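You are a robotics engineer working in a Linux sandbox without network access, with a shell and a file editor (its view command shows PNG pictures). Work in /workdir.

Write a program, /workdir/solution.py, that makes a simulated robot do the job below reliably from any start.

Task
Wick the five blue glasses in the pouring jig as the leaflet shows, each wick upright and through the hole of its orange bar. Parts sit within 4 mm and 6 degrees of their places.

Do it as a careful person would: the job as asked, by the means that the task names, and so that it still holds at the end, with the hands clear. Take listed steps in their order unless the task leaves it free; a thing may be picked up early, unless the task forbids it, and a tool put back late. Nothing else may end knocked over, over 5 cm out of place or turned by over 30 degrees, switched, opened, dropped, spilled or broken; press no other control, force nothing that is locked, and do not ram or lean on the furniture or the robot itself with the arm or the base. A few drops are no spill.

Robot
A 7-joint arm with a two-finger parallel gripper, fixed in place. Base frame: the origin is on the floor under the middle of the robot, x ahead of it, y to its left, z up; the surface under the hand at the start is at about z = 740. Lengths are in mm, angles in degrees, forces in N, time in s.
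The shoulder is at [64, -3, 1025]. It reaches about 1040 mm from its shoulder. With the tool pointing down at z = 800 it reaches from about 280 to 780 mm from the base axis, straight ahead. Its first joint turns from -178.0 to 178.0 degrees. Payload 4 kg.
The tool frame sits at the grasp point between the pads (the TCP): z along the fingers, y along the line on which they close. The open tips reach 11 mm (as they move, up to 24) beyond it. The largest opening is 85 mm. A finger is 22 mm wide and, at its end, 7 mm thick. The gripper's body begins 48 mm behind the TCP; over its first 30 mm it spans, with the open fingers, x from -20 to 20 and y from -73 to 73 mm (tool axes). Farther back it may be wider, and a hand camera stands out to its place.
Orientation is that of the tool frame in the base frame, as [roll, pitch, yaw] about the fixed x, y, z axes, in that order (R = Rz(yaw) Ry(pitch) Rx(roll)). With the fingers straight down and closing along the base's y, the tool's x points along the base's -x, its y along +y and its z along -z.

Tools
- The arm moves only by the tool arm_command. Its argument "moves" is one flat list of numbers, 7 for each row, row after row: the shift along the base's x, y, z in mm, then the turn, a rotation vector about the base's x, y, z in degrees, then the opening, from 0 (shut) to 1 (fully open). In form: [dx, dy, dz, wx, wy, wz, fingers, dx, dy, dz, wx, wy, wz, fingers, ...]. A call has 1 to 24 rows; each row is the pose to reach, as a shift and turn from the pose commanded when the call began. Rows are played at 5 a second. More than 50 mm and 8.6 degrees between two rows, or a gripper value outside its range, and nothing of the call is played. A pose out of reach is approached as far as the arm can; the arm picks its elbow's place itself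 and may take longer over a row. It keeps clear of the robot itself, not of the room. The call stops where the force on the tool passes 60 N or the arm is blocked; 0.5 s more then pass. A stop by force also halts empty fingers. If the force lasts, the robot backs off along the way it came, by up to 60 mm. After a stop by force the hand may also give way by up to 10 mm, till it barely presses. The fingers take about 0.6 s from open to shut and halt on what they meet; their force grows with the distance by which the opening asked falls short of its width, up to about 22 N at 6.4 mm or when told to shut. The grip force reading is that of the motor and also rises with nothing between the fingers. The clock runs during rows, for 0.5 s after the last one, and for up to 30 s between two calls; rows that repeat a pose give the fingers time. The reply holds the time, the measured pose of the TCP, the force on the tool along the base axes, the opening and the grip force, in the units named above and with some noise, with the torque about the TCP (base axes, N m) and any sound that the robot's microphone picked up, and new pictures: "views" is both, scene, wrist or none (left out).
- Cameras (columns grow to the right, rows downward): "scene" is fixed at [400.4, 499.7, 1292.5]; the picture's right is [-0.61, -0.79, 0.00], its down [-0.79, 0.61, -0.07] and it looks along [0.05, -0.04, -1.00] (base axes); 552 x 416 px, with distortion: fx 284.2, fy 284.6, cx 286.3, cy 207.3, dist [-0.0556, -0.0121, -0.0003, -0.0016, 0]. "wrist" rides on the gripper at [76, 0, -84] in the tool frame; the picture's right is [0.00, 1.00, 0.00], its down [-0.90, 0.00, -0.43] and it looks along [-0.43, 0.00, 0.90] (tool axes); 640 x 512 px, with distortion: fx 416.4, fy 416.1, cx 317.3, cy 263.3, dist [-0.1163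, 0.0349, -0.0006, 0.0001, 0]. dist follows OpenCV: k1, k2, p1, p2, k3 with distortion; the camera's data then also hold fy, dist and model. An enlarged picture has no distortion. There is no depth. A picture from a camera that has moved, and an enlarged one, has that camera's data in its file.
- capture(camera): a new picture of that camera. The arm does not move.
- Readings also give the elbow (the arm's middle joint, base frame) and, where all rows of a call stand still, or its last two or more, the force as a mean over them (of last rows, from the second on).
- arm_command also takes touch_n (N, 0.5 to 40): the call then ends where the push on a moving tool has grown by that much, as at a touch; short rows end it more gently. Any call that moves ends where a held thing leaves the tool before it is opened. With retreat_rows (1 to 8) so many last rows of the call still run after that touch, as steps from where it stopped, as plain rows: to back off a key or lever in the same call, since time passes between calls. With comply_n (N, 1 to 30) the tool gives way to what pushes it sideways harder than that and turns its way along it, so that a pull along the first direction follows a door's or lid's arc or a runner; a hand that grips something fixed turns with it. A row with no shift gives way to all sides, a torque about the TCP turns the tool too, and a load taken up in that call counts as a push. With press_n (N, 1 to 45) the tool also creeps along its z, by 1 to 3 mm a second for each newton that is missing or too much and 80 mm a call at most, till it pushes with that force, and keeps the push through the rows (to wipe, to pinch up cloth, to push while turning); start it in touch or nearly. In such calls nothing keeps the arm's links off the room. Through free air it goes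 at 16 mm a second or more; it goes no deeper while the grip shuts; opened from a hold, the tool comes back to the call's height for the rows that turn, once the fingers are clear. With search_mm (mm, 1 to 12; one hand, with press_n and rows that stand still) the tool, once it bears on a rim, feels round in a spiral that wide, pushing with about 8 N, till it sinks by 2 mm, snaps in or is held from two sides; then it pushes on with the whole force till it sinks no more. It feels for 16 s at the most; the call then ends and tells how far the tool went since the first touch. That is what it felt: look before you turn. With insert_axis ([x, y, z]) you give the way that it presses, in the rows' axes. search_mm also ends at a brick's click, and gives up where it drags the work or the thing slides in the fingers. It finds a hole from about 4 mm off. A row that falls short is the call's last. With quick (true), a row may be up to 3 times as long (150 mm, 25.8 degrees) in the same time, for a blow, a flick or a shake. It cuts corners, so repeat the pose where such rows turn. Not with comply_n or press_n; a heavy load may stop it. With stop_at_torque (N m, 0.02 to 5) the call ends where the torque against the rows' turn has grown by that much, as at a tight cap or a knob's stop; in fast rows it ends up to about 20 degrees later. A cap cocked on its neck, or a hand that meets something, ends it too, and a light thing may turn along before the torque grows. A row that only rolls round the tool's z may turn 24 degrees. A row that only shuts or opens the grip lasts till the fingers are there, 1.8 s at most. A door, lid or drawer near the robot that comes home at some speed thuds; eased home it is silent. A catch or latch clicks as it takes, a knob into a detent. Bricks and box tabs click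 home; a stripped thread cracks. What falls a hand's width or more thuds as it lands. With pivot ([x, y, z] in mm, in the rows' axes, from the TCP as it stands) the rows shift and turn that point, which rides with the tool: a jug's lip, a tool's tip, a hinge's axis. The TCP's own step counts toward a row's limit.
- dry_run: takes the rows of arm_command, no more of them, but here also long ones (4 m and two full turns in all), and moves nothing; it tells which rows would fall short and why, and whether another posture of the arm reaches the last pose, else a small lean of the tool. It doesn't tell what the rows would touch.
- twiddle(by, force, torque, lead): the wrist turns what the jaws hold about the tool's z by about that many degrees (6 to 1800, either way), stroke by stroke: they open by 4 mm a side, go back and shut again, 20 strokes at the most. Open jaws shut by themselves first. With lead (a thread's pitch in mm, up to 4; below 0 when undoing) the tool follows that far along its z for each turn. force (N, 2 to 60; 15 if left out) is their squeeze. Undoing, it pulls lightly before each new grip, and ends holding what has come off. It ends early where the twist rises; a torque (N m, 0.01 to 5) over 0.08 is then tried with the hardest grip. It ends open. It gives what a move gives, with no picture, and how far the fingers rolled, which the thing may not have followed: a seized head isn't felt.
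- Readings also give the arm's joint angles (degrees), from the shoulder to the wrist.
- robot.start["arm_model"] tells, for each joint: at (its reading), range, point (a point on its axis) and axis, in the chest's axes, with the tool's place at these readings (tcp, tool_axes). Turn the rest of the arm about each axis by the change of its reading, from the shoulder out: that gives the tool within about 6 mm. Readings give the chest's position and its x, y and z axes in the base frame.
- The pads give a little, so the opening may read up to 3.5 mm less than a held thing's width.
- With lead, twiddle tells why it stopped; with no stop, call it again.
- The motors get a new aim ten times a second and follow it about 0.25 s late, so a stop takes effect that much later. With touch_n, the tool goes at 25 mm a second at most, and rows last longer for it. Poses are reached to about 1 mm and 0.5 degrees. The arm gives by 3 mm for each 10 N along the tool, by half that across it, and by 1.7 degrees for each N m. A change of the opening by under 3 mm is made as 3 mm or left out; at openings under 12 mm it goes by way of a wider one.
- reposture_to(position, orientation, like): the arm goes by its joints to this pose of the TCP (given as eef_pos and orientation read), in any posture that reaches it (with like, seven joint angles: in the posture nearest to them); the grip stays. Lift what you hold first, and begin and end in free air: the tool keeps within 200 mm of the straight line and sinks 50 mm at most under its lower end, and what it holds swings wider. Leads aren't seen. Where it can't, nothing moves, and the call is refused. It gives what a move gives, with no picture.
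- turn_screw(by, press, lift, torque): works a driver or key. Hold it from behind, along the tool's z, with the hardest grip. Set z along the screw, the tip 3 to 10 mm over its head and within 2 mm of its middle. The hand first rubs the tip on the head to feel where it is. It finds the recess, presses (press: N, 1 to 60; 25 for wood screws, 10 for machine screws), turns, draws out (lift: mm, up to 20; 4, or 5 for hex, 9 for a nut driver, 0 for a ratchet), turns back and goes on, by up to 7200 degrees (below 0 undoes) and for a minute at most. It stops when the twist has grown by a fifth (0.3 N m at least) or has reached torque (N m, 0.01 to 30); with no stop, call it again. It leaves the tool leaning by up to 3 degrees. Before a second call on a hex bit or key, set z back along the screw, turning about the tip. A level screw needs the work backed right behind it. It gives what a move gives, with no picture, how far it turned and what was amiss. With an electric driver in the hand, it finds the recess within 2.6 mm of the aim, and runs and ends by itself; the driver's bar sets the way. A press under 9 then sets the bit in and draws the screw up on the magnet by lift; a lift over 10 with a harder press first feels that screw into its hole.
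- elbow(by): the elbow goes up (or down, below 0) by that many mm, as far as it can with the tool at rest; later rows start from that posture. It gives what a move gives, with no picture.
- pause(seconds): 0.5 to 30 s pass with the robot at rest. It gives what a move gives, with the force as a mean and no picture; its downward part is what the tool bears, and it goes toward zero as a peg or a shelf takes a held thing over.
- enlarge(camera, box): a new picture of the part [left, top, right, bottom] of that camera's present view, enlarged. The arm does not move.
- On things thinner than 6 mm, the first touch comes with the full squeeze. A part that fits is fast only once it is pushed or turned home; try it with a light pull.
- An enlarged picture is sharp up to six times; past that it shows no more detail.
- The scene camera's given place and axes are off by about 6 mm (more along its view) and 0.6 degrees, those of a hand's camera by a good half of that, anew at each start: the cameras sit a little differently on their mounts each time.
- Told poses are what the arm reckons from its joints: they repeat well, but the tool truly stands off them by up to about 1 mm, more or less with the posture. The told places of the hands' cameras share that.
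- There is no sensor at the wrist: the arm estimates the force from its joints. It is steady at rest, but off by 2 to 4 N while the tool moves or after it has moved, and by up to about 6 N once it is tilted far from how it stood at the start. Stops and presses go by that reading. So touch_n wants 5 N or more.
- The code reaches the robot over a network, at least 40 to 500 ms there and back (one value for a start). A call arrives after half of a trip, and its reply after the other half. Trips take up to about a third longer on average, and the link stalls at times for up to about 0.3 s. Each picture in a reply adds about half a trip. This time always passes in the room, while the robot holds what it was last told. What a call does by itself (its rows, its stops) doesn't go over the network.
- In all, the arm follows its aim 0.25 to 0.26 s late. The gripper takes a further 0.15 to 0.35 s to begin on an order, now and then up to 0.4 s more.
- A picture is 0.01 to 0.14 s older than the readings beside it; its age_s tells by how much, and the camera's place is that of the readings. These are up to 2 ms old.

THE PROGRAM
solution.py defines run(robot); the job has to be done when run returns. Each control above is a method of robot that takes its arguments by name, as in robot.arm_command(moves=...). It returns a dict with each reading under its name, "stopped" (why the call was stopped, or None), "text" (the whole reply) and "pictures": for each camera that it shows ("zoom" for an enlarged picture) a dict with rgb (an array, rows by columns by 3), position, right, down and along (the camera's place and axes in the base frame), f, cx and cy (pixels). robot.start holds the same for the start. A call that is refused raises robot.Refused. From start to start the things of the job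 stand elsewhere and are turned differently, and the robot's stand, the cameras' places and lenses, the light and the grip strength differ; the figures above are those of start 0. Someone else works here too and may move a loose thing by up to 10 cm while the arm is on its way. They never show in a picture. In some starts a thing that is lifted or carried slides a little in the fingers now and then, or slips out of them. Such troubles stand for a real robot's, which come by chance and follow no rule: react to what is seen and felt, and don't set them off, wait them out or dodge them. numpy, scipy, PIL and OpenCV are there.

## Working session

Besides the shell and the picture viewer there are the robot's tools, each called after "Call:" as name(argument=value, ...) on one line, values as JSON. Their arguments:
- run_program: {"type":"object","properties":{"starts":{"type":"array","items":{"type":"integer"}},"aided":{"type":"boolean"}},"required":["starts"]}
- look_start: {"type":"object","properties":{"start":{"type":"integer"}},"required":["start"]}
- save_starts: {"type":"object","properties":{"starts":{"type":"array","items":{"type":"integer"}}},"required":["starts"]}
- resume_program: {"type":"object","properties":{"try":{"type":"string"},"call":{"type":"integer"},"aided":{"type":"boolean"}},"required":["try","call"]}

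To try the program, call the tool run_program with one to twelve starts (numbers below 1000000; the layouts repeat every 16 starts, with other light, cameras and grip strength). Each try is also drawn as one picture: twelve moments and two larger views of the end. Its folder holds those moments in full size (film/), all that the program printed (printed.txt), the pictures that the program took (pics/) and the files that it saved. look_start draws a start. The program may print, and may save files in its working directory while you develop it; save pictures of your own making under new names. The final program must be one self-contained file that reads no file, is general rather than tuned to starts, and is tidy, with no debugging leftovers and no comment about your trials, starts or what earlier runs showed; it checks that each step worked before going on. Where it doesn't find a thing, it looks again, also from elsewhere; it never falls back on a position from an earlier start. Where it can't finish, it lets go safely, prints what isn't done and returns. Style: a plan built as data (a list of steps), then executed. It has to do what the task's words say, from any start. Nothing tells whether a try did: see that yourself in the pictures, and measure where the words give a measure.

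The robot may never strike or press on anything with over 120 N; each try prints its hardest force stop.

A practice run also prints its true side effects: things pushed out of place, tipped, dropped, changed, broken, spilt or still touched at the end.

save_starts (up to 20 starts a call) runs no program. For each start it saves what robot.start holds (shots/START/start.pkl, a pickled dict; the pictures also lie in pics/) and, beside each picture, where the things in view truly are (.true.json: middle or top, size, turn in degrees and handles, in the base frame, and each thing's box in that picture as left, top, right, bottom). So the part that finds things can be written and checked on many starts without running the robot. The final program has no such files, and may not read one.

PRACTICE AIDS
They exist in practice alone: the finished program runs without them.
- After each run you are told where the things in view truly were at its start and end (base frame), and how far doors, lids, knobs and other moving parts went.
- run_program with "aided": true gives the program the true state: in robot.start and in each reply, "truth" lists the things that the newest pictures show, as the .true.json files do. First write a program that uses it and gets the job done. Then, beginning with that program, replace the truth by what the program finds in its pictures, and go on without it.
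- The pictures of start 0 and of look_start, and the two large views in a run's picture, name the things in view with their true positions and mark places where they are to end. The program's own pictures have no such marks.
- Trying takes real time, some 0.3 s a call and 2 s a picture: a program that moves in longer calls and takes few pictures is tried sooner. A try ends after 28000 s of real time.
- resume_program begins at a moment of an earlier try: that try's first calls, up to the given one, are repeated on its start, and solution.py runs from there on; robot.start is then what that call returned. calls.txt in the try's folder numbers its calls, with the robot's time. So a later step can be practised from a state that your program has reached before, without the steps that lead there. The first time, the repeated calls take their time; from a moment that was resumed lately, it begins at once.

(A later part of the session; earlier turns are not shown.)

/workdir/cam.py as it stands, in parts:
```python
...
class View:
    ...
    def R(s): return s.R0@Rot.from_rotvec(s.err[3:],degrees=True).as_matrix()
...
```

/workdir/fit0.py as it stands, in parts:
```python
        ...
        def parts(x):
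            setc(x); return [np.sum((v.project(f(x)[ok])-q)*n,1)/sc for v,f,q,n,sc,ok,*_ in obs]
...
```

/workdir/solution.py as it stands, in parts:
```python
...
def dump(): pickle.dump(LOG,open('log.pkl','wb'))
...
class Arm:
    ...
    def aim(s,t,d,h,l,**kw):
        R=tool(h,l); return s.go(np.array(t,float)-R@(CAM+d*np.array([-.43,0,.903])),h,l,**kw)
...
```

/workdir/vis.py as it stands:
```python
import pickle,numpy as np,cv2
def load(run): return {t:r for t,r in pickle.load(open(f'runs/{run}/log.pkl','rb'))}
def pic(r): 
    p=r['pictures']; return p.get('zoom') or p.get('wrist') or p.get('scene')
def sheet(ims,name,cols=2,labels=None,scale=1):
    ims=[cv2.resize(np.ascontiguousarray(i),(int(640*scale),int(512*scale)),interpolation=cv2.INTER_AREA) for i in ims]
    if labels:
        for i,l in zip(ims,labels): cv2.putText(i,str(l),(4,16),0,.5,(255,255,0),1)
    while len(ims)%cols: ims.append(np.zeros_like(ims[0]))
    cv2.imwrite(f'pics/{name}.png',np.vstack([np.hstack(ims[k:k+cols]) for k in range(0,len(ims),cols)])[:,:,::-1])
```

View /workdir/pics/b.png

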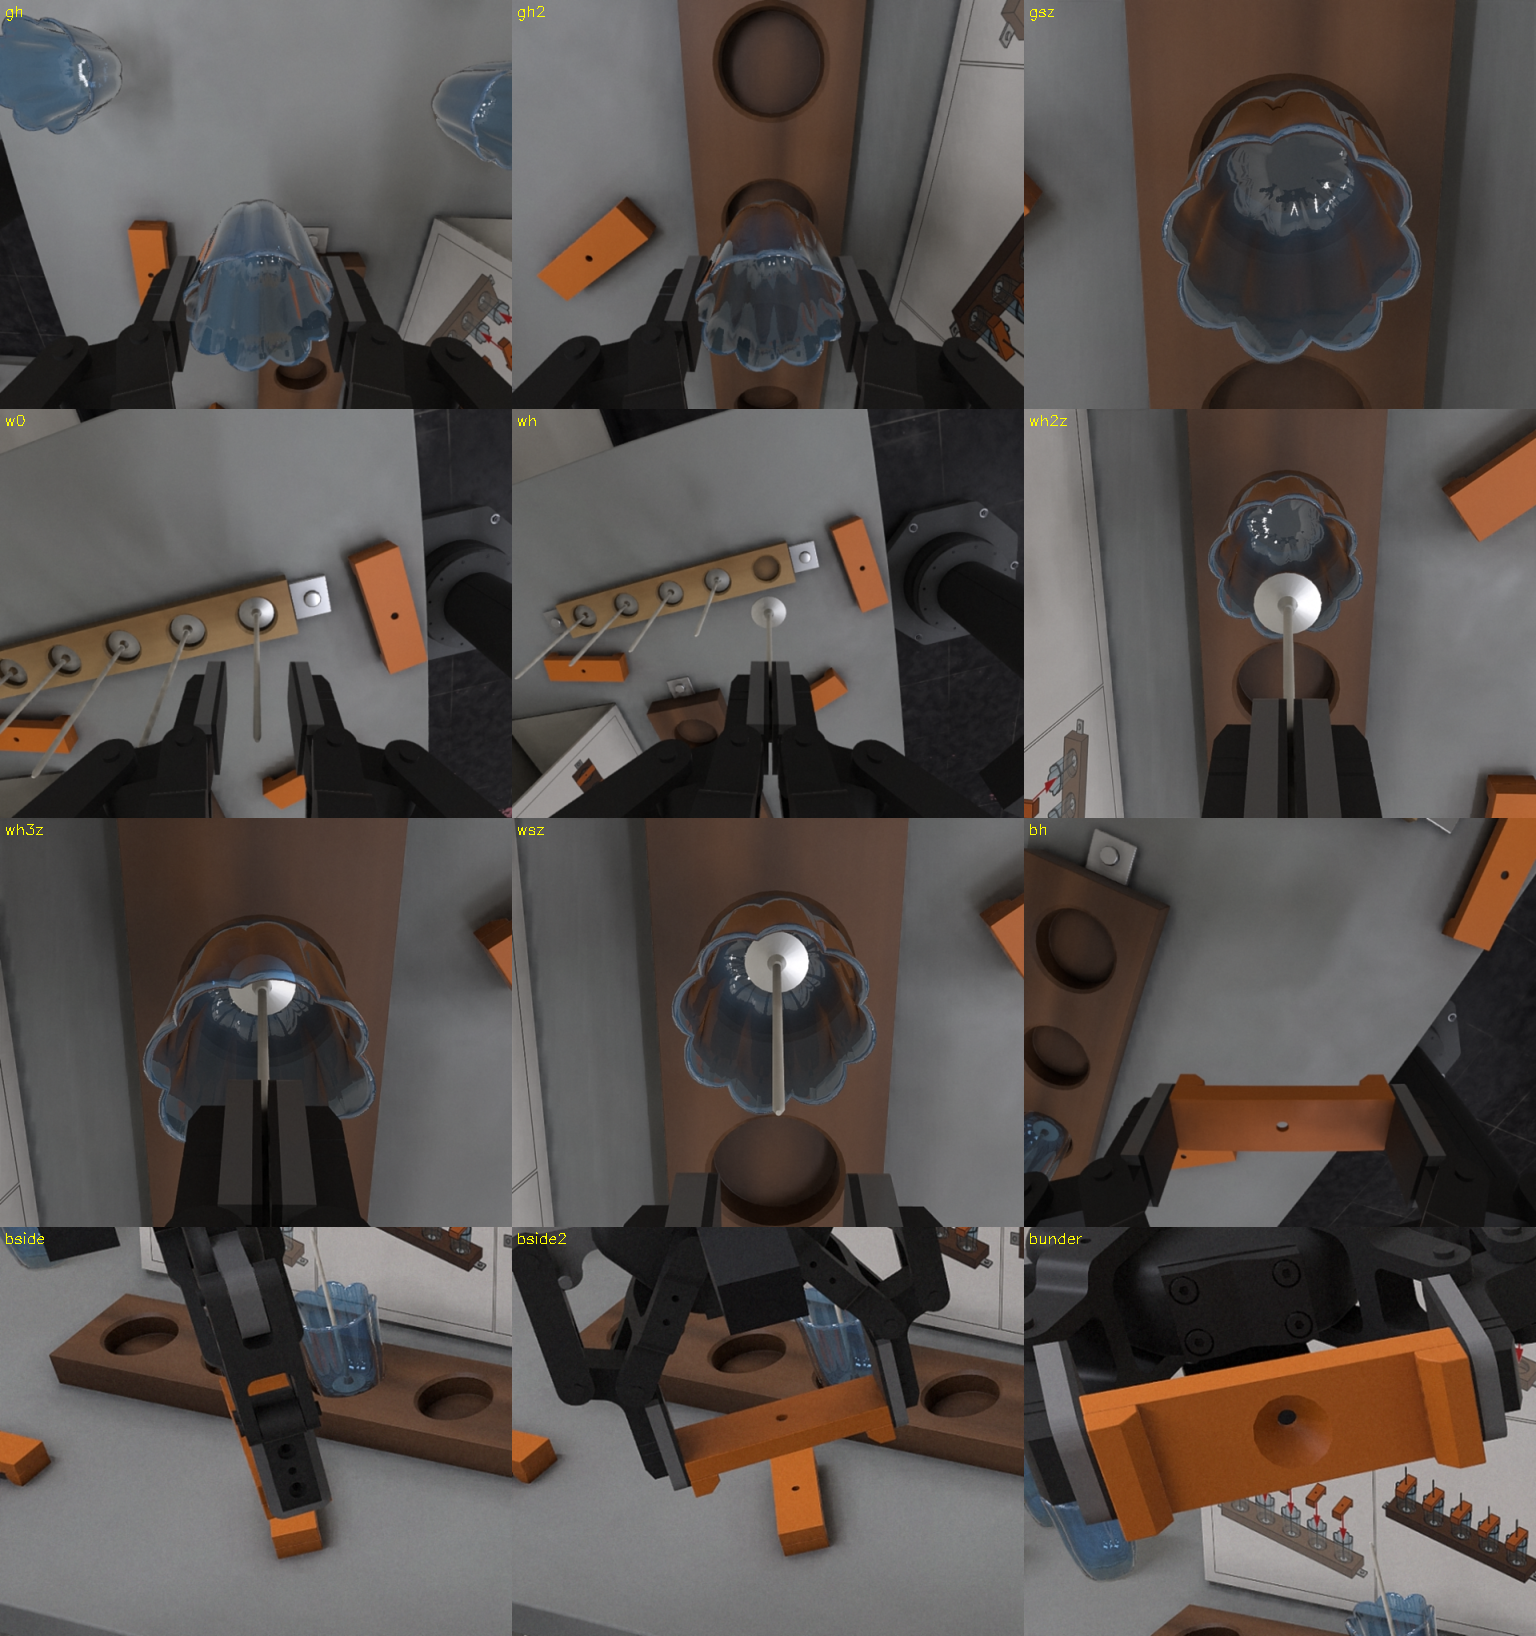

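```bash
mkdir -p /workdir/src; cd /workdir; cat > src/10_head.py <<'E'
"""Wick five glasses: glasses into the jig, wicks into the glasses, bars over the wicks.

Lengths are in mm and angles in degrees, in the robot's base frame unless noted.
"""
import itertools
from dataclasses import dataclass

import cv2
import numpy as np
from scipy.ndimage import gaussian_filter1d, map_coordinates
from scipy.optimize import least_squares
from scipy.spatial.transform import Rotation

# The parts.
COUNT = 5
TABLE_Z = 740.0
JIG_SIZE = np.array([380.0, 75.0, 20.0])
SEAT_PITCH, SEAT_RADIUS, SEAT_FLOOR = 75.0, 23.3, 6.2
RACK_SIZE = np.array([210.0, 32.0, 10.0])
RACK_PITCH, RACK_FLOOR = 42.0, 4.0
GLASS_HEIGHT, GLASS_RADIUS, GLASS_FOOT, GLASS_FLOOR = 60.0, 26.0, 18.0, 7.0
WICK_LENGTH, DISC_RADIUS = 100.0, 10.0
BAR_SIZE = np.array([76.0, 24.0, 15.0])
BAR_PLATE, BAR_FOOT, HOLE_RADIUS = 9.0, 9.0, 2.2
LEAFLET_WIDTH, LEAFLET_LENGTH, LEAFLET_DEPTH, LEAFLET_LEAN = 420.0, 297.0, 145.0, 15.0

# The robot.
UPPER_ARM, FOREARM, HAND_LENGTH = 420.9, 314.4, 309.5
SHOULDER = np.array([60.0, 0.0, 1025.0])
OPEN = 85.0
CAMERA_AT = np.array([76.0, 0.0, -84.0])
CAMERA_LOOKS = np.array([-0.43, 0.0, 0.903])
FINGERS_DOWN = np.diag([1.0, -1.0, -1.0])
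UP = np.array([0.0, 0.0, 1.0])


class Trouble(Exception):
    """A step did not go as planned; it may be tried again."""


# ---------------------------------------------------------------- geometry

def turn(axes, angles):
    return Rotation.from_euler(axes, angles, degrees=True).as_matrix()


def turn_by(vector):
    return Rotation.from_rotvec(vector, degrees=True).as_matrix()


def wrap(angle, period=360.0):
    return (angle + period / 2) % period - period / 2


def unit(vector):
    return vector / np.linalg.norm(vector, axis=-1, keepdims=True)


def bearing(vector):
    return float(np.degrees(np.arctan2(vector[1], vector[0])))


def level(angle):
    """The horizontal unit vector with this bearing."""
    return turn("z", angle)[:, 0]


def at_height(point, z):
    return np.array([point[0], point[1], z], float)


def apart(a, b):
    """Horizontal distance."""
    return float(np.hypot(a[0] - b[0], a[1] - b[1]))


def circle(count):
    """Radial and tangent unit vectors round the z axis."""
    a = np.linspace(0, 2 * np.pi, count, endpoint=False)
    return np.stack([np.cos(a), np.sin(a), 0 * a], 1), np.stack([-np.sin(a), np.cos(a), 0 * a], 1)


@dataclass(eq=False)
class Pose:
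    """A rigid frame: origin p and axes R."""
    p: np.ndarray
    R: np.ndarray

    @staticmethod
    def flat(point, yaw):
        return Pose(np.array(point, float), turn("z", yaw))

    @staticmethod
    def hand(point, head, lean=0.0, roll=0.0):
        """Tool pose: the camera's side points along `head`, and the fingers lean that way."""
        return Pose(np.array(point, float), turn("ZYX", [head, -lean, roll]) @ FINGERS_DOWN)

    def __matmul__(self, other):
        return Pose(self.p + self.R @ other.p, self.R @ other.R)

    def inverse(self):
        return Pose(-self.p @ self.R, self.R.T)

    def outer(self, points):
        return np.asarray(points, float) @ self.R.T + self.p

    def inner(self, points):
        return (np.asarray(points, float) - self.p) @ self.R

    def shifted(self, by):
        return Pose(self.p + by, self.R)

    def nudged(self, x):
        """Shifted by x[:3] and turned by x[3:], both in its own axes."""
        return self @ Pose(np.asarray(x[:3], float), turn_by(x[3:6]))

    def hand_angles(self):
        """Head, lean and roll of a tool pose."""
        return Rotation.from_matrix(self.R @ FINGERS_DOWN).as_euler("ZYX", degrees=True) * [1, -1, 1]

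    @property
    def yaw(self):
        return bearing(self.R[:, 0])

    @property
    def tilt(self):
        return float(np.degrees(np.arccos(np.clip(self.R[2, 2], -1, 1))))
E
cat > src/20_view.py <<'E'


# ---------------------------------------------------------------- pictures

@dataclass
class Mount:
    """How far a camera truly sits from its told place, and the colour it gives to grey."""
    error: np.ndarray
    grey: np.ndarray = None


class View:
    """One picture with its camera model."""

    def __init__(self, picture, mount):
        self.mount = mount
        rgb = np.asarray(picture["rgb"], np.float32)
        if mount.grey is None:
            mount.grey = grey_of(rgb)
        self.rgb = rgb / mount.grey.astype(np.float32)
        u, _, vt = np.linalg.svd(np.column_stack([picture["right"], picture["down"], picture["along"]]))
        self.told = Pose(np.array(picture["position"], float), u @ vt)
        self.focal = np.array([picture["f"], picture.get("fy", picture["f"])], float)
        self.centre = np.array([picture["cx"], picture["cy"]], float)
        self.dist = np.array(picture.get("dist", np.zeros(5)), float)
        self.size = np.array(rgb.shape[1::-1])
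        self.channels = {}

    @property
    def pose(self):
        return self.told.nudged(self.mount.error)

    def project(self, points):
        local = self.pose.inner(points)
        depth = np.maximum(local[..., 2], 1e-3)
        x, y = local[..., 0] / depth, local[..., 1] / depth
        k1, k2, p1, p2, k3 = self.dist
        r = np.minimum(x * x + y * y, 2.0)
        radial = 1 + r * (k1 + r * (k2 + r * k3))
        bent = np.stack([x * radial + 2 * p1 * x * y + p2 * (r + 2 * x * x),
                         y * radial + 2 * p2 * x * y + p1 * (r + 2 * y * y)], -1)
        return np.clip(bent * self.focal + self.centre, -2e4, 2e4)

    def rays(self, pixels):
        bent = (np.asarray(pixels, float) - self.centre) / self.focal
        flat = cv2.undistortPoints(bent.reshape(-1, 1, 2), np.eye(3), self.dist).reshape(bent.shape)
        return np.concatenate([flat, np.ones_like(flat[..., :1])], -1) @ self.pose.R.T

    def on_plane(self, pixels, z):
        rays, eye = self.rays(pixels), self.pose.p
        return eye + rays * ((z - eye[2]) / np.minimum(rays[..., 2], -0.05))[..., None]

    def shows(self, points, margin=0.0):
        pixels = self.project(points)
        return np.all((pixels >= margin) & (pixels <= self.size - 1 - margin), -1)

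    def scale_at(self, point):
        """Pixels per mm."""
        return self.focal[0] / max(self.pose.inner(point)[2], 1.0)

    def channel(self, name):
        """Brightness on a log scale, or a colour contrast that does not depend on the shading."""
        if name not in self.channels:
            red, green, blue = np.moveaxis(cv2.GaussianBlur(self.rgb, (0, 0), 0.7) + 0.06, -1, 0)
            self.channels[name] = {
                "light": lambda: np.log((red + green + blue) / 3),
                "warm": lambda: (red - blue) / (red + blue),
                "cold": lambda: (blue - red) / (red + blue),
                "red": lambda: (red - green) / (red + green),
                "blue": lambda: np.log(blue),
            }[name]().astype(np.float32)
        return self.channels[name]

    def sample(self, name, points):
        """A channel's values where these points appear; NaN outside the picture."""
        pixels = self.project(points)
        return map_coordinates(self.channel(name), [pixels[..., 1], pixels[..., 0]], order=1, cval=np.nan)


def grey_of(rgb):
    """The colour of the neutral surfaces that fill most of a picture."""
    pixels = cv2.blur(rgb, (5, 5))[::4, ::4].reshape(-1, 3) + 1.0
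    pixels = pixels[pixels.sum(1) > 0.8 * np.median(pixels.sum(1))]
    tint = np.log(pixels[:, [0, 2]] / pixels[:, [1]])
    neutral = np.linalg.norm(tint - np.median(tint, 0), axis=1) < 0.08
    return np.median(pixels[neutral] if neutral.sum() > 50 else pixels, 0)


def grid(frame, half_x, half_y, step):
    """Points on a frame's xy plane, rows along its y and columns along its x."""
    nx, ny = int(half_x / step), int(half_y / step)
    x, y = np.meshgrid(np.arange(-nx, nx + 1) * step, np.arange(-ny, ny + 1) * step)
    return frame.outer(np.stack([x, y, 0 * x], -1))


def find_edges(view, channel, points, tangents, normals, reach, least):
    """Seek, within `reach` mm of each model point, where the channel falls along the normal."""
    pixels = view.project(points)
    along = view.project(points + tangents) - pixels
    scale = view.focal[0] / np.maximum(view.pose.inner(points)[:, 2], 1.0)
    along = unit(along + 1e-9)
    across = np.stack([along[:, 1], -along[:, 0]], 1)
    across *= np.where(np.sum(across * (view.project(points + normals) - pixels), 1) < 0, -1, 1)[:, None]
    span = np.clip(reach * np.median(scale), 2.5, 60)
    steps = np.arange(-span, span + 0.01, 0.5)
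    spots = (pixels[:, None, None] + steps[None, :, None, None] * across[:, None, None]
             + np.arange(-2, 3)[None, None, :, None] * along[:, None, None])
    profile = map_coordinates(view.channel(channel), [spots[..., 1], spots[..., 0]], order=1, cval=np.nan).mean(2)
    fall = -2 * gaussian_filter1d(np.nan_to_num(profile), 1.5, order=1, axis=1, mode="nearest")
    peak = np.clip(fall.argmax(1), 1, len(steps) - 2)
    before, top, after = (fall[np.arange(len(peak)), peak + k] for k in (-1, 0, 1))
    seen = ~np.isnan(profile).any(1)
    found = seen & (top >= before) & (top >= after) & (top > least)
    offset = steps[peak] + 0.25 * (before - after) / np.minimum(before - 2 * top + after, -1e-9)
    return pixels + np.where(found, offset, 0)[:, None] * across, across / scale[:, None], found, seen


def fit_edges(views, outline, pose, spread, reaches, mount_spread=None):
    """Move a model until its outline lies on the edges in the views.

    `outline(view, pose)` lists groups (channel, points, tangents, normals, least contrast) in the
    model's frame. `spread` is how far the pose may be off. With `mount_spread` the camera's mount
    is fitted as well. Returns the pose and the share of the outline that lies on an edge.
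    """
    mount = views[0].mount
    spread = np.r_[spread, [] if mount_spread is None else mount_spread]
    x = np.r_[np.zeros(6), [] if mount_spread is None else mount.error]

    def misses(x):
        if mount_spread is not None:
            mount.error = x[6:].copy()
        moved = pose.nudged(x)
        return np.concatenate([np.sum((view.project(moved.outer(points)) - targets) * across, 1)
                               for view, points, targets, across in matches])

    for reach in reaches:
        moved, matches, visible = pose.nudged(x), [], 0
        for view in views:
            for channel, points, tangents, normals, least in outline(view, moved):
                if len(points):
                    targets, across, found, seen = find_edges(
                        view, channel, moved.outer(points), tangents @ moved.R.T, normals @ moved.R.T, reach, least)
                    matches.append((view, points[found], targets[found], across[found]))
                    visible += seen.sum()
        if sum(len(match[1]) for match in matches) < 12:
            return moved, 0.0
        noise = max(0.3, reach / 5)

        def residuals(x):
            miss = misses(x) / noise
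            return np.r_[np.sign(miss) * np.sqrt(np.log1p(miss * miss)), x / spread]

        x = least_squares(residuals, x, x_scale=spread, diff_step=None, max_nfev=12).x
        left = misses(x)
    return pose.nudged(x), float(np.sum(np.abs(left) < 0.9) / visible)


def block_outline(view, pose, size, spacing, corner=2.0):
    """The silhouette of a block whose frame sits in the middle of its bottom face."""
    eye, groups = pose.inner(view.pose.p), []
    for axis, sign in itertools.product((0, 1), (-1, 1)):
        half = size[1 - axis] / 2 - corner
        run = np.linspace(-half, half, max(8, int(2 * half / spacing)))
        points, tangents, normals = np.zeros((3, len(run), 3))
        points[:, axis], points[:, 1 - axis] = sign * size[axis] / 2, run
        points[:, 2] = 0.0 if eye[axis] * sign > size[axis] / 2 else size[2]
        tangents[:, 1 - axis], normals[:, axis] = 1, sign
        groups.append((points, tangents, normals))
    return [np.concatenate(part) for part in zip(*groups)]
E
cat > src/30_jig.py <<'E'


# ---------------------------------------------------------------- finding the jig

def seek_block(view, likeness, z, size, step, border):
    """The flat pose at which a block of this size best matches `likeness(points)`, and its score."""
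    corners = view.on_plane([[0, 0], [view.size[0], 0], [0, view.size[1]], view.size, view.centre], z)[:, :2]
    low, high = np.clip(corners.min(0), -1100, 1000), np.clip(corners.max(0), -1000, 1100)
    points = grid(Pose.flat(at_height((low + high) / 2, z), 0), *((high - low) / 2 + size[0] / 2), step)
    image = np.nan_to_num(likeness(points)).astype(np.float32)
    local = grid(Pose.flat([0, 0, 0], 0), *[size[0] / 2 + 2 * border] * 2, step)
    best = (-1.0, None)
    for yaw in np.arange(0, 180, 2.0):
        beyond = np.abs(local @ turn("z", yaw))[..., :2] - size[:2] / 2
        inside, rim = beyond.max(-1) < 0, (beyond.max(-1) > step) & (beyond.max(-1) < step + border)
        ends = rim & (beyond[..., 0] > 0)
        kernel = inside / inside.sum() - 0.8 * (rim & ~ends) / (rim & ~ends).sum() - 0.2 * ends / ends.sum()
        score = cv2.filter2D(image, -1, kernel.astype(np.float32), borderType=cv2.BORDER_CONSTANT)
        spot = np.unravel_index(score.argmax(), score.shape)
        if score[spot] > best[0]:
            best = (float(score[spot]), Pose.flat(at_height(points[spot], z - size[2]), yaw))
    return best[1], best[0]


def ramp(values, low, high):
    return np.clip((values - low) / (high - low), 0, 1)


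def seek_jig(view):
    """The long dark-brown block, with its y axis pointing away from the robot."""
    def brown(points):
        return (ramp(view.sample("warm", points), 0.05, 0.12) * ramp(view.sample("red", points), 0.04, 0.09)
                * ramp(-view.sample("light", points), 0.05, 0.25))

    pose, score = seek_block(view, brown, TABLE_Z + JIG_SIZE[2], JIG_SIZE, 5.0, 15.0)
    if pose.R[:, 1] @ (pose.p - SHOULDER) < 0:
        pose = Pose.flat(pose.p, pose.yaw + 180)
    return pose, score


def jig_outline(view, pose):
    return [("warm", *block_outline(view, pose, JIG_SIZE, 5.0), 0.015)]
E
cat > dev.py <<'E'
import glob,json,pickle,os,cv2,numpy as np
for f in sorted(glob.glob('/workdir/src/*.py')): exec(compile(open(f).read(),f,'exec'))
np.set_printoptions(suppress=True,precision=2,linewidth=200)
def picture(path):
    p=json.load(open(path[:-4]+'.json')); p['rgb']=cv2.imread(path)[:,:,::-1].copy(); return p
def rdir(n): return glob.glob(f'/workdir/runs/{n:03d}_*')[0]
def rpic(n,k): return picture(glob.glob(f'{rdir(n)}/pics/{k:03d}_[wz]*.png')[0])
def show(v): return np.ascontiguousarray(np.clip(v.rgb*125,0,255).astype(np.uint8))
def dots(im,v,P,col=(0,255,0),r=1):
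    for q in v.project(np.asarray(P,float).reshape(-1,3)):
        if abs(q).max()<5000: cv2.circle(im,(int(round(q[0]*4)),int(round(q[1]*4))),r*4,col,-1,cv2.LINE_AA,2)
    return im
from vis import sheet
E
cat > t1.py <<'E'
from dev import *
import time
ims=[]
for i in range(16):
    s=pickle.load(open(f'shots/{i}/start.pkl','rb'))
    v=View(s['pictures']['scene'],Mount(np.zeros(6))); t=time.time()
    j,sc=seek_jig(v); w=View(s['pictures']['wrist'],Mount(np.zeros(6))); j2,sc2=seek_jig(w)
    print(i,j.p,round(j.yaw),round(sc,2),'|',j2.p,round(j2.yaw),round(sc2,2),v.mount.grey,round(time.time()-t,1))
E
python3 t1.py
```

```text
0 [495.64 381.55 740.  ] -44 0.92 | [485.59 375.79 740.  ] -44 0.91 [136.24 133.34 131.36] 0.8
1 [606.29 188.26 740.  ] -44 0.97 | [590.25 201.82 740.  ] -44 0.82 [185.76 177.62 165.64] 1.0
2 [500.   382.13 740.  ] -46 0.79 | [492.37 374.84 740.  ] -46 0.99 [156.4  151.32 146.78] 1.6
3 [594.96 280.   740.  ] -44 0.91 | [432.22 414.55 740.  ] -38 0.29 [150.16 133.28 121.52] 1.0
4 [460.   341.75 740.  ] -44 0.92 | [449.43 341.16 740.  ] -46 0.93 [160.36 150.32 143.88] 1.6
5 [ 610.15 -135.    740.  ] -90 0.92 | [ 611.61 -113.66  740.  ] -86 0.39 [157.8  153.12 147.82] 1.0
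6 [554.82 235.48 740.  ] -44 0.93 | [557.42 229.54 740.  ] -44 0.94 [122.32 117.4  115.56] 1.5
7 [534.23 420.   740.  ] -44 0.98 | [481.26 417.11 740.  ] -56 0.3 [120.84 113.84 106.44] 1.1
8 [571.19 369.71 740.  ] -46 0.97 | [560.45 376.61 740.  ] -46 0.98 [172.78 171.84 161.64] 0.8
9 [648.4  234.33 740.  ] -44 0.95 | [624.04 233.49 740.  ] -44 0.96 [149.64 139.6  133.68] 1.1
10 [531.03 355.   740.  ] -44 0.93 | [530.45 328.8  740.  ] -44 0.83 [145.32 141.52 135.76] 0.9
11 [533.69 338.28 740.  ] -46 0.97 | [512.46 354.31 740.  ] -46 0.88 [119.64 115.16 110.96] 1.0
12 [529.4  412.99 740.  ] -44 0.99 | [536.45 398.93 740.  ] -46 0.86 [137.84 134.48 127.96] 1.6
13 [590.64 340.44 740.  ] -46 0.94 | [541.48 387.86 740.  ] -48 0.59 [135.58 128.5  121.28] 1.1
14 [573.99 302.75 740.  ] -46 0.98 | [548.25 313.5  740.  ] -46 0.79 [134.32 130.76 125.08] 1.0
15 [604.49 276.51 740.  ] -44 0.95 | [579.86 274.92 740.  ] -44 0.84 [151.96 140.6  111.88] 1.1
```

```bash
cd /workdir; ls . src runs; wc -l src/*
```

```text
.:
base.py
cam.py
dev.py
exp1.py
exp2.py
exp3.py
exp4.py
fit0.py
lay.py
pics
runs
shots
solution.py
src
start0
t1.py
vis.py

runs:
002_start1
003_start0
004_start0
005_start2
006_start2

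src:
10_head.py
20_view.py
30_jig.py
  127 src/10_head.py
  169 src/20_view.py
   42 src/30_jig.py
  338 total
```

```bash
cd /workdir; cat > src/60_arm.py <<'E'


# ---------------------------------------------------------------- the arm

def joints_for(pose):
    """Joint angles that reach a tool pose with the elbow up, or None."""
    wrist = pose.p - HAND_LENGTH * pose.R[:, 2] - SHOULDER
    span = np.linalg.norm(wrist)
    if not UPPER_ARM - FOREARM < span < UPPER_ARM + FOREARM:
        return None
    swing = np.arctan2(wrist[1], wrist[0])
    elbow = np.arccos((span ** 2 - UPPER_ARM ** 2 - FOREARM ** 2) / (2 * UPPER_ARM * FOREARM))
    pitch = np.arccos(wrist[2] / span) - np.arccos((UPPER_ARM ** 2 + span ** 2 - FOREARM ** 2) / (2 * UPPER_ARM * span))
    rest = turn("ZY", np.degrees([swing, pitch + elbow])).T @ pose.R
    return np.degrees([swing, pitch, 0.0, elbow, -np.arctan2(rest[1, 2], rest[0, 2]),
                       np.arccos(np.clip(rest[2, 2], -1, 1)), np.arctan2(rest[2, 1], rest[2, 0])])


def ease(pose):
    """Degrees left before the arm is stretched, folded, at a joint's end or with its wrist straight."""
    q = joints_for(pose)
    if q is None:
        return -90.0
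    return min(q[3] - 16, 138 - q[3], q[5] - 16, 112 - q[5], 100 - abs(q[4]), 168 - abs(q[6]))


def unwound_angles(pose):
    """Hand angles, with the head counted so that the last joint never has to pass its end."""
    angles, q = pose.hand_angles(), joints_for(pose)
    middle = bearing(pose.p - SHOULDER) if q is None else q[0] + q[6]
    angles[0] = middle + wrap(angles[0] - middle)
    return angles


def between(start, goal, step, swing, gentle=False):
    """Tool poses from start (left out) to goal, at most `step` mm and `swing` degrees apart."""
    first, last = unwound_angles(start), unwound_angles(goal)
    length = max(np.linalg.norm(goal.p - start.p) / step, np.linalg.norm(last - first) / swing)
    strides = np.ones(max(1, int(np.ceil(length + (1.0 if gentle else 0.0)))))
    if gentle and len(strides) > 2:
        strides[[0, -1]] = 0.5
    return [Pose.hand(start.p + share * (goal.p - start.p), *(first + share * (last - first)))
            for share in np.cumsum(strides) / strides.sum()]


def tip_reach(opening):
    """How far the fingertips stand beyond the TCP."""
    return np.sqrt(57.15 ** 2 - (opening / 2 - 5.8) ** 2) - 32.8


def hand_boxes(opening):
    """The hand as boxes in the tool frame: rows of x, y and z bounds."""
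    tip, pad = tip_reach(opening), opening / 2
    finger = [(-11, 11, pad, pad + 7, tip - 7, tip), (-11, 11, pad, pad + 14, tip - 42, tip - 6),
              (-19, 19, max(pad - 12, 0), pad + 30, tip - 66, tip - 42)]
    links = 58 + 0.18 * opening
    body = [(-20, 20, -links, links, -105, -48), (-38, 38, -43, 43, -150, -78), (-56, -30, -20, 20, -130, -75),
            (30, 99, -23, 23, -120, -76), (30, 80, -47, 47, -190, -125), (-45, 45, -45, 45, -360, -140)]
    mirrored = [(x0, x1, -y1, -y0, z0, z1) for x0, x1, y0, y1, z0, z1 in finger]
    return np.array(finger + mirrored + body, float).reshape(-1, 3, 2)


def box_corners(boxes):
    picks = np.array(list(itertools.product((0, 1), repeat=3)))
    return boxes[:, np.arange(3), picks].reshape(-1, 3)


def gap_to_boxes(points, boxes, far=60.0):
    """Distance from the nearest point to the boxes, up to `far`; below zero inside one."""
    near = points[np.all((points > boxes[..., 0].min(0) - far) & (points < boxes[..., 1].max(0) + far), 1)]
    if not len(near):
        return far
    beyond = np.abs(near[:, None] - boxes.mean(2)) - (boxes[..., 1] - boxes[..., 0]) / 2
    gaps = np.sqrt((np.maximum(beyond, 0) ** 2).sum(2)) + np.minimum(beyond.max(2), 0)
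    return min(far, float(gaps.min()))


class Arm:
    """Moves the tool and takes pictures, and keeps track of the pose that was last commanded."""

    def __init__(self, robot):
        self.robot = robot
        self.mount = Mount(np.zeros(6))
        self.reading = robot.start
        self.aim = self.pose
        self.opening = min(OPEN, robot.start["width"])

    @property
    def pose(self):
        return Pose(np.array(self.reading["eef_pos"], float), turn("xyz", self.reading["orientation"]))

    @property
    def width(self):
        return self.reading["width"]

    def play(self, poses, **options):
        """Run through the poses; returns why the arm stopped early, or None."""
        for first in range(0, len(poses), 20):
            part, rows = poses[first:first + 20], []
            for pose in part:
                twist = Rotation.from_matrix(pose.R @ self.aim.R.T).as_rotvec(degrees=True)
                rows += [*(pose.p - self.aim.p), *twist, self.opening / OPEN]
            self.reading = self.robot.arm_command(moves=[float(value) for value in rows], **options)
            short = [f"{key}: {text}" for key, text in self.reading.items() if key.startswith("out of reach")]
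            stopped = self.reading["stopped"] or (short[0] if short else None)
            self.aim = self.pose if stopped or np.linalg.norm(self.pose.p - part[-1].p) > 2.5 else part[-1]
            if stopped:
                return stopped
        return None

    def go(self, *goals, step=45.0, swing=8.0, settle=2):
        """Move through free air."""
        poses, start = [], self.aim
        for goal in goals:
            poses += between(start, goal, step, swing, gentle=True)
            start = goal
        stopped = self.play(poses + poses[-1:] * settle)
        if stopped:
            raise Trouble(stopped)

    def feel(self, goal, step=5.0, force=6.0):
        """Move slowly; returns whether the tool met something on the way."""
        stopped = self.play(between(self.aim, goal, step, 2.0), touch_n=force)
        if stopped and "force on the tool" not in stopped:
            raise Trouble(stopped)
        return bool(stopped)

    def grip(self, opening, rows=5):
        self.opening = float(np.clip(opening, 0, OPEN))
        self.play([self.aim] * rows)

    def look(self):
        self.reading = {**self.reading, **self.robot.capture(camera="wrist")}
        return View(self.reading["pictures"]["wrist"], self.mount)

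    def look_at(self, view, points, most=5.0):
        """An enlarged picture of these points, which `view`, taken from here, should show."""
        pixels = np.clip(view.project(points), 0, view.size)
        low, high = pixels.min(0), pixels.max(0)
        size = view.size * np.clip(np.max((high - low) / view.size), 1 / most, 1)
        corner = np.clip((low + high - size) / 2, 0, view.size - size)
        box = [int(value) for value in (*corner, *(corner + size))]
        return View(self.robot.enlarge(camera="wrist", box=box)["pictures"]["zoom"], self.mount)


def camera_aimed(target, distance, head, lean):
    """The tool pose from which the hand's camera looks straight at a target."""
    pose = Pose.hand(target, head, lean)
    return pose.shifted(-pose.R @ (CAMERA_AT + distance * CAMERA_LOOKS))
E
cat > exp5.py <<'E'

def run(robot):
    arm=Arm(robot)
    jig,score=seek_jig(View(robot.start['pictures']['scene'],Mount(np.zeros(6))))
    print('JIG',jig.p.tolist(),jig.yaw)
    arm.go(arm.aim.shifted(UP*(1062-arm.aim.p[2])))
    for u in (-280,0,300):
        goal=camera_aimed(jig.outer([u,-40,0]),430,jig.yaw+90,25)
        way=between(arm.aim,goal,45,8); print(round(min(ease(p) for p in way)),end=' ')
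        arm.go(goal,settle=4); v=arm.look()
    for h,u in ((0,40),(180,-40)):
        goal=camera_aimed(jig.outer([u,-25,20]),370,jig.yaw+h,0)
        way=between(arm.aim,goal,45,8); print(round(min(ease(p) for p in way)),end=' ')
        arm.go(goal,settle=4); v=arm.look()
E
cat src/*.py exp5.py > solution.py; python3 -c "
from dev import *
print(joints_for(Pose.hand([320.1,330.6,982.3],180)),joints_for(Pose.hand([245.4,485.4,1061.7],45,25)),joints_for(Pose.hand([626.5, 103.8, 1061.4],45,25)))
for i in range(16):
    s=pickle.load(open(f'shots/{i}/start.pkl','rb'))
    jig,sc=seek_jig(View(s['pictures']['scene'],Mount(np.zeros(6))))
    p=Pose(np.array(s['eef_pos']),turn('xyz',s['orientation'])); p=p.shifted(UP*(1062-p.p[2])); o=[]
    for g in [camera_aimed(jig.outer([u,-40,0]),430,jig.yaw+90,25) for u in (-280,0,300)]+[camera_aimed(jig.outer([u,-25,20]),370,jig.yaw+h,0) for h,u in ((0,40),(180,-40))]:
        o.append(round(min(ease(q) for q in between(p,g,45,8)))); p=g
    print(i,o,end='; ')
"
```

```text
[ 51.81  18.74   0.    96.05  -0.    65.22 128.19] [ 76.7   14.14   0.    92.68  16.22  52.67 -39.24] [  1.37  23.45   0.    79.28 -19.65  60.13  50.91]
0 [31, 31, 32, 28, 28]; 1 [30, 30, 9, 19, 22]; 2 [27, 31, 32, 28, 28]; 3 [31, 31, 24, 19, 20]; 4 [33, 30, 31, 34, 34]; 5 [22, 30, 35, 27, 28]; 6 [19, 30, 36, 27, 28]; 7 [31, 34, 35, 19, 19]; 8 [25, 33, 36, 18, 18]; 9 [28, 31, -90, -9, 0]; 10 [24, 31, 34, 25, 26]; 11 [31, 31, 34, 26, 27]; 12 [25, 33, 34, 20, 21]; 13 [35, 33, 32, 16, 17]; 14 [29, 31, 36, 22, 23]; 15 [32, 31, 19, 17, 18]; 
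```

```bash
cd /workdir; cat > exp5.py <<'E'

def run(robot):
    import json
    arm=Arm(robot); truth={}
    jig,score=seek_jig(View(robot.start['pictures']['scene'],Mount(np.zeros(6))))
    arm.go(arm.aim.shifted(UP*(1062-arm.aim.p[2])))
    for goal in [camera_aimed(jig.outer([u,-40,0]),430,jig.yaw+90,25) for u in (-280,0,300)]+[camera_aimed(jig.outer([u,-25,20]),370,jig.yaw+h,0) for h,u in ((0,40),(180,-40))]:
        while ease(goal)<8: goal=goal.shifted(-10*level(bearing(goal.p-SHOULDER)))
        arm.go(goal,settle=4); v=arm.look()
        for t in arm.reading['truth']: truth[str(t['centre'])]=t
    json.dump(list(truth.values()),open('truth.json','w'))
E
cat src/*.py exp5.py > solution.py
```

```text
(no output)
```

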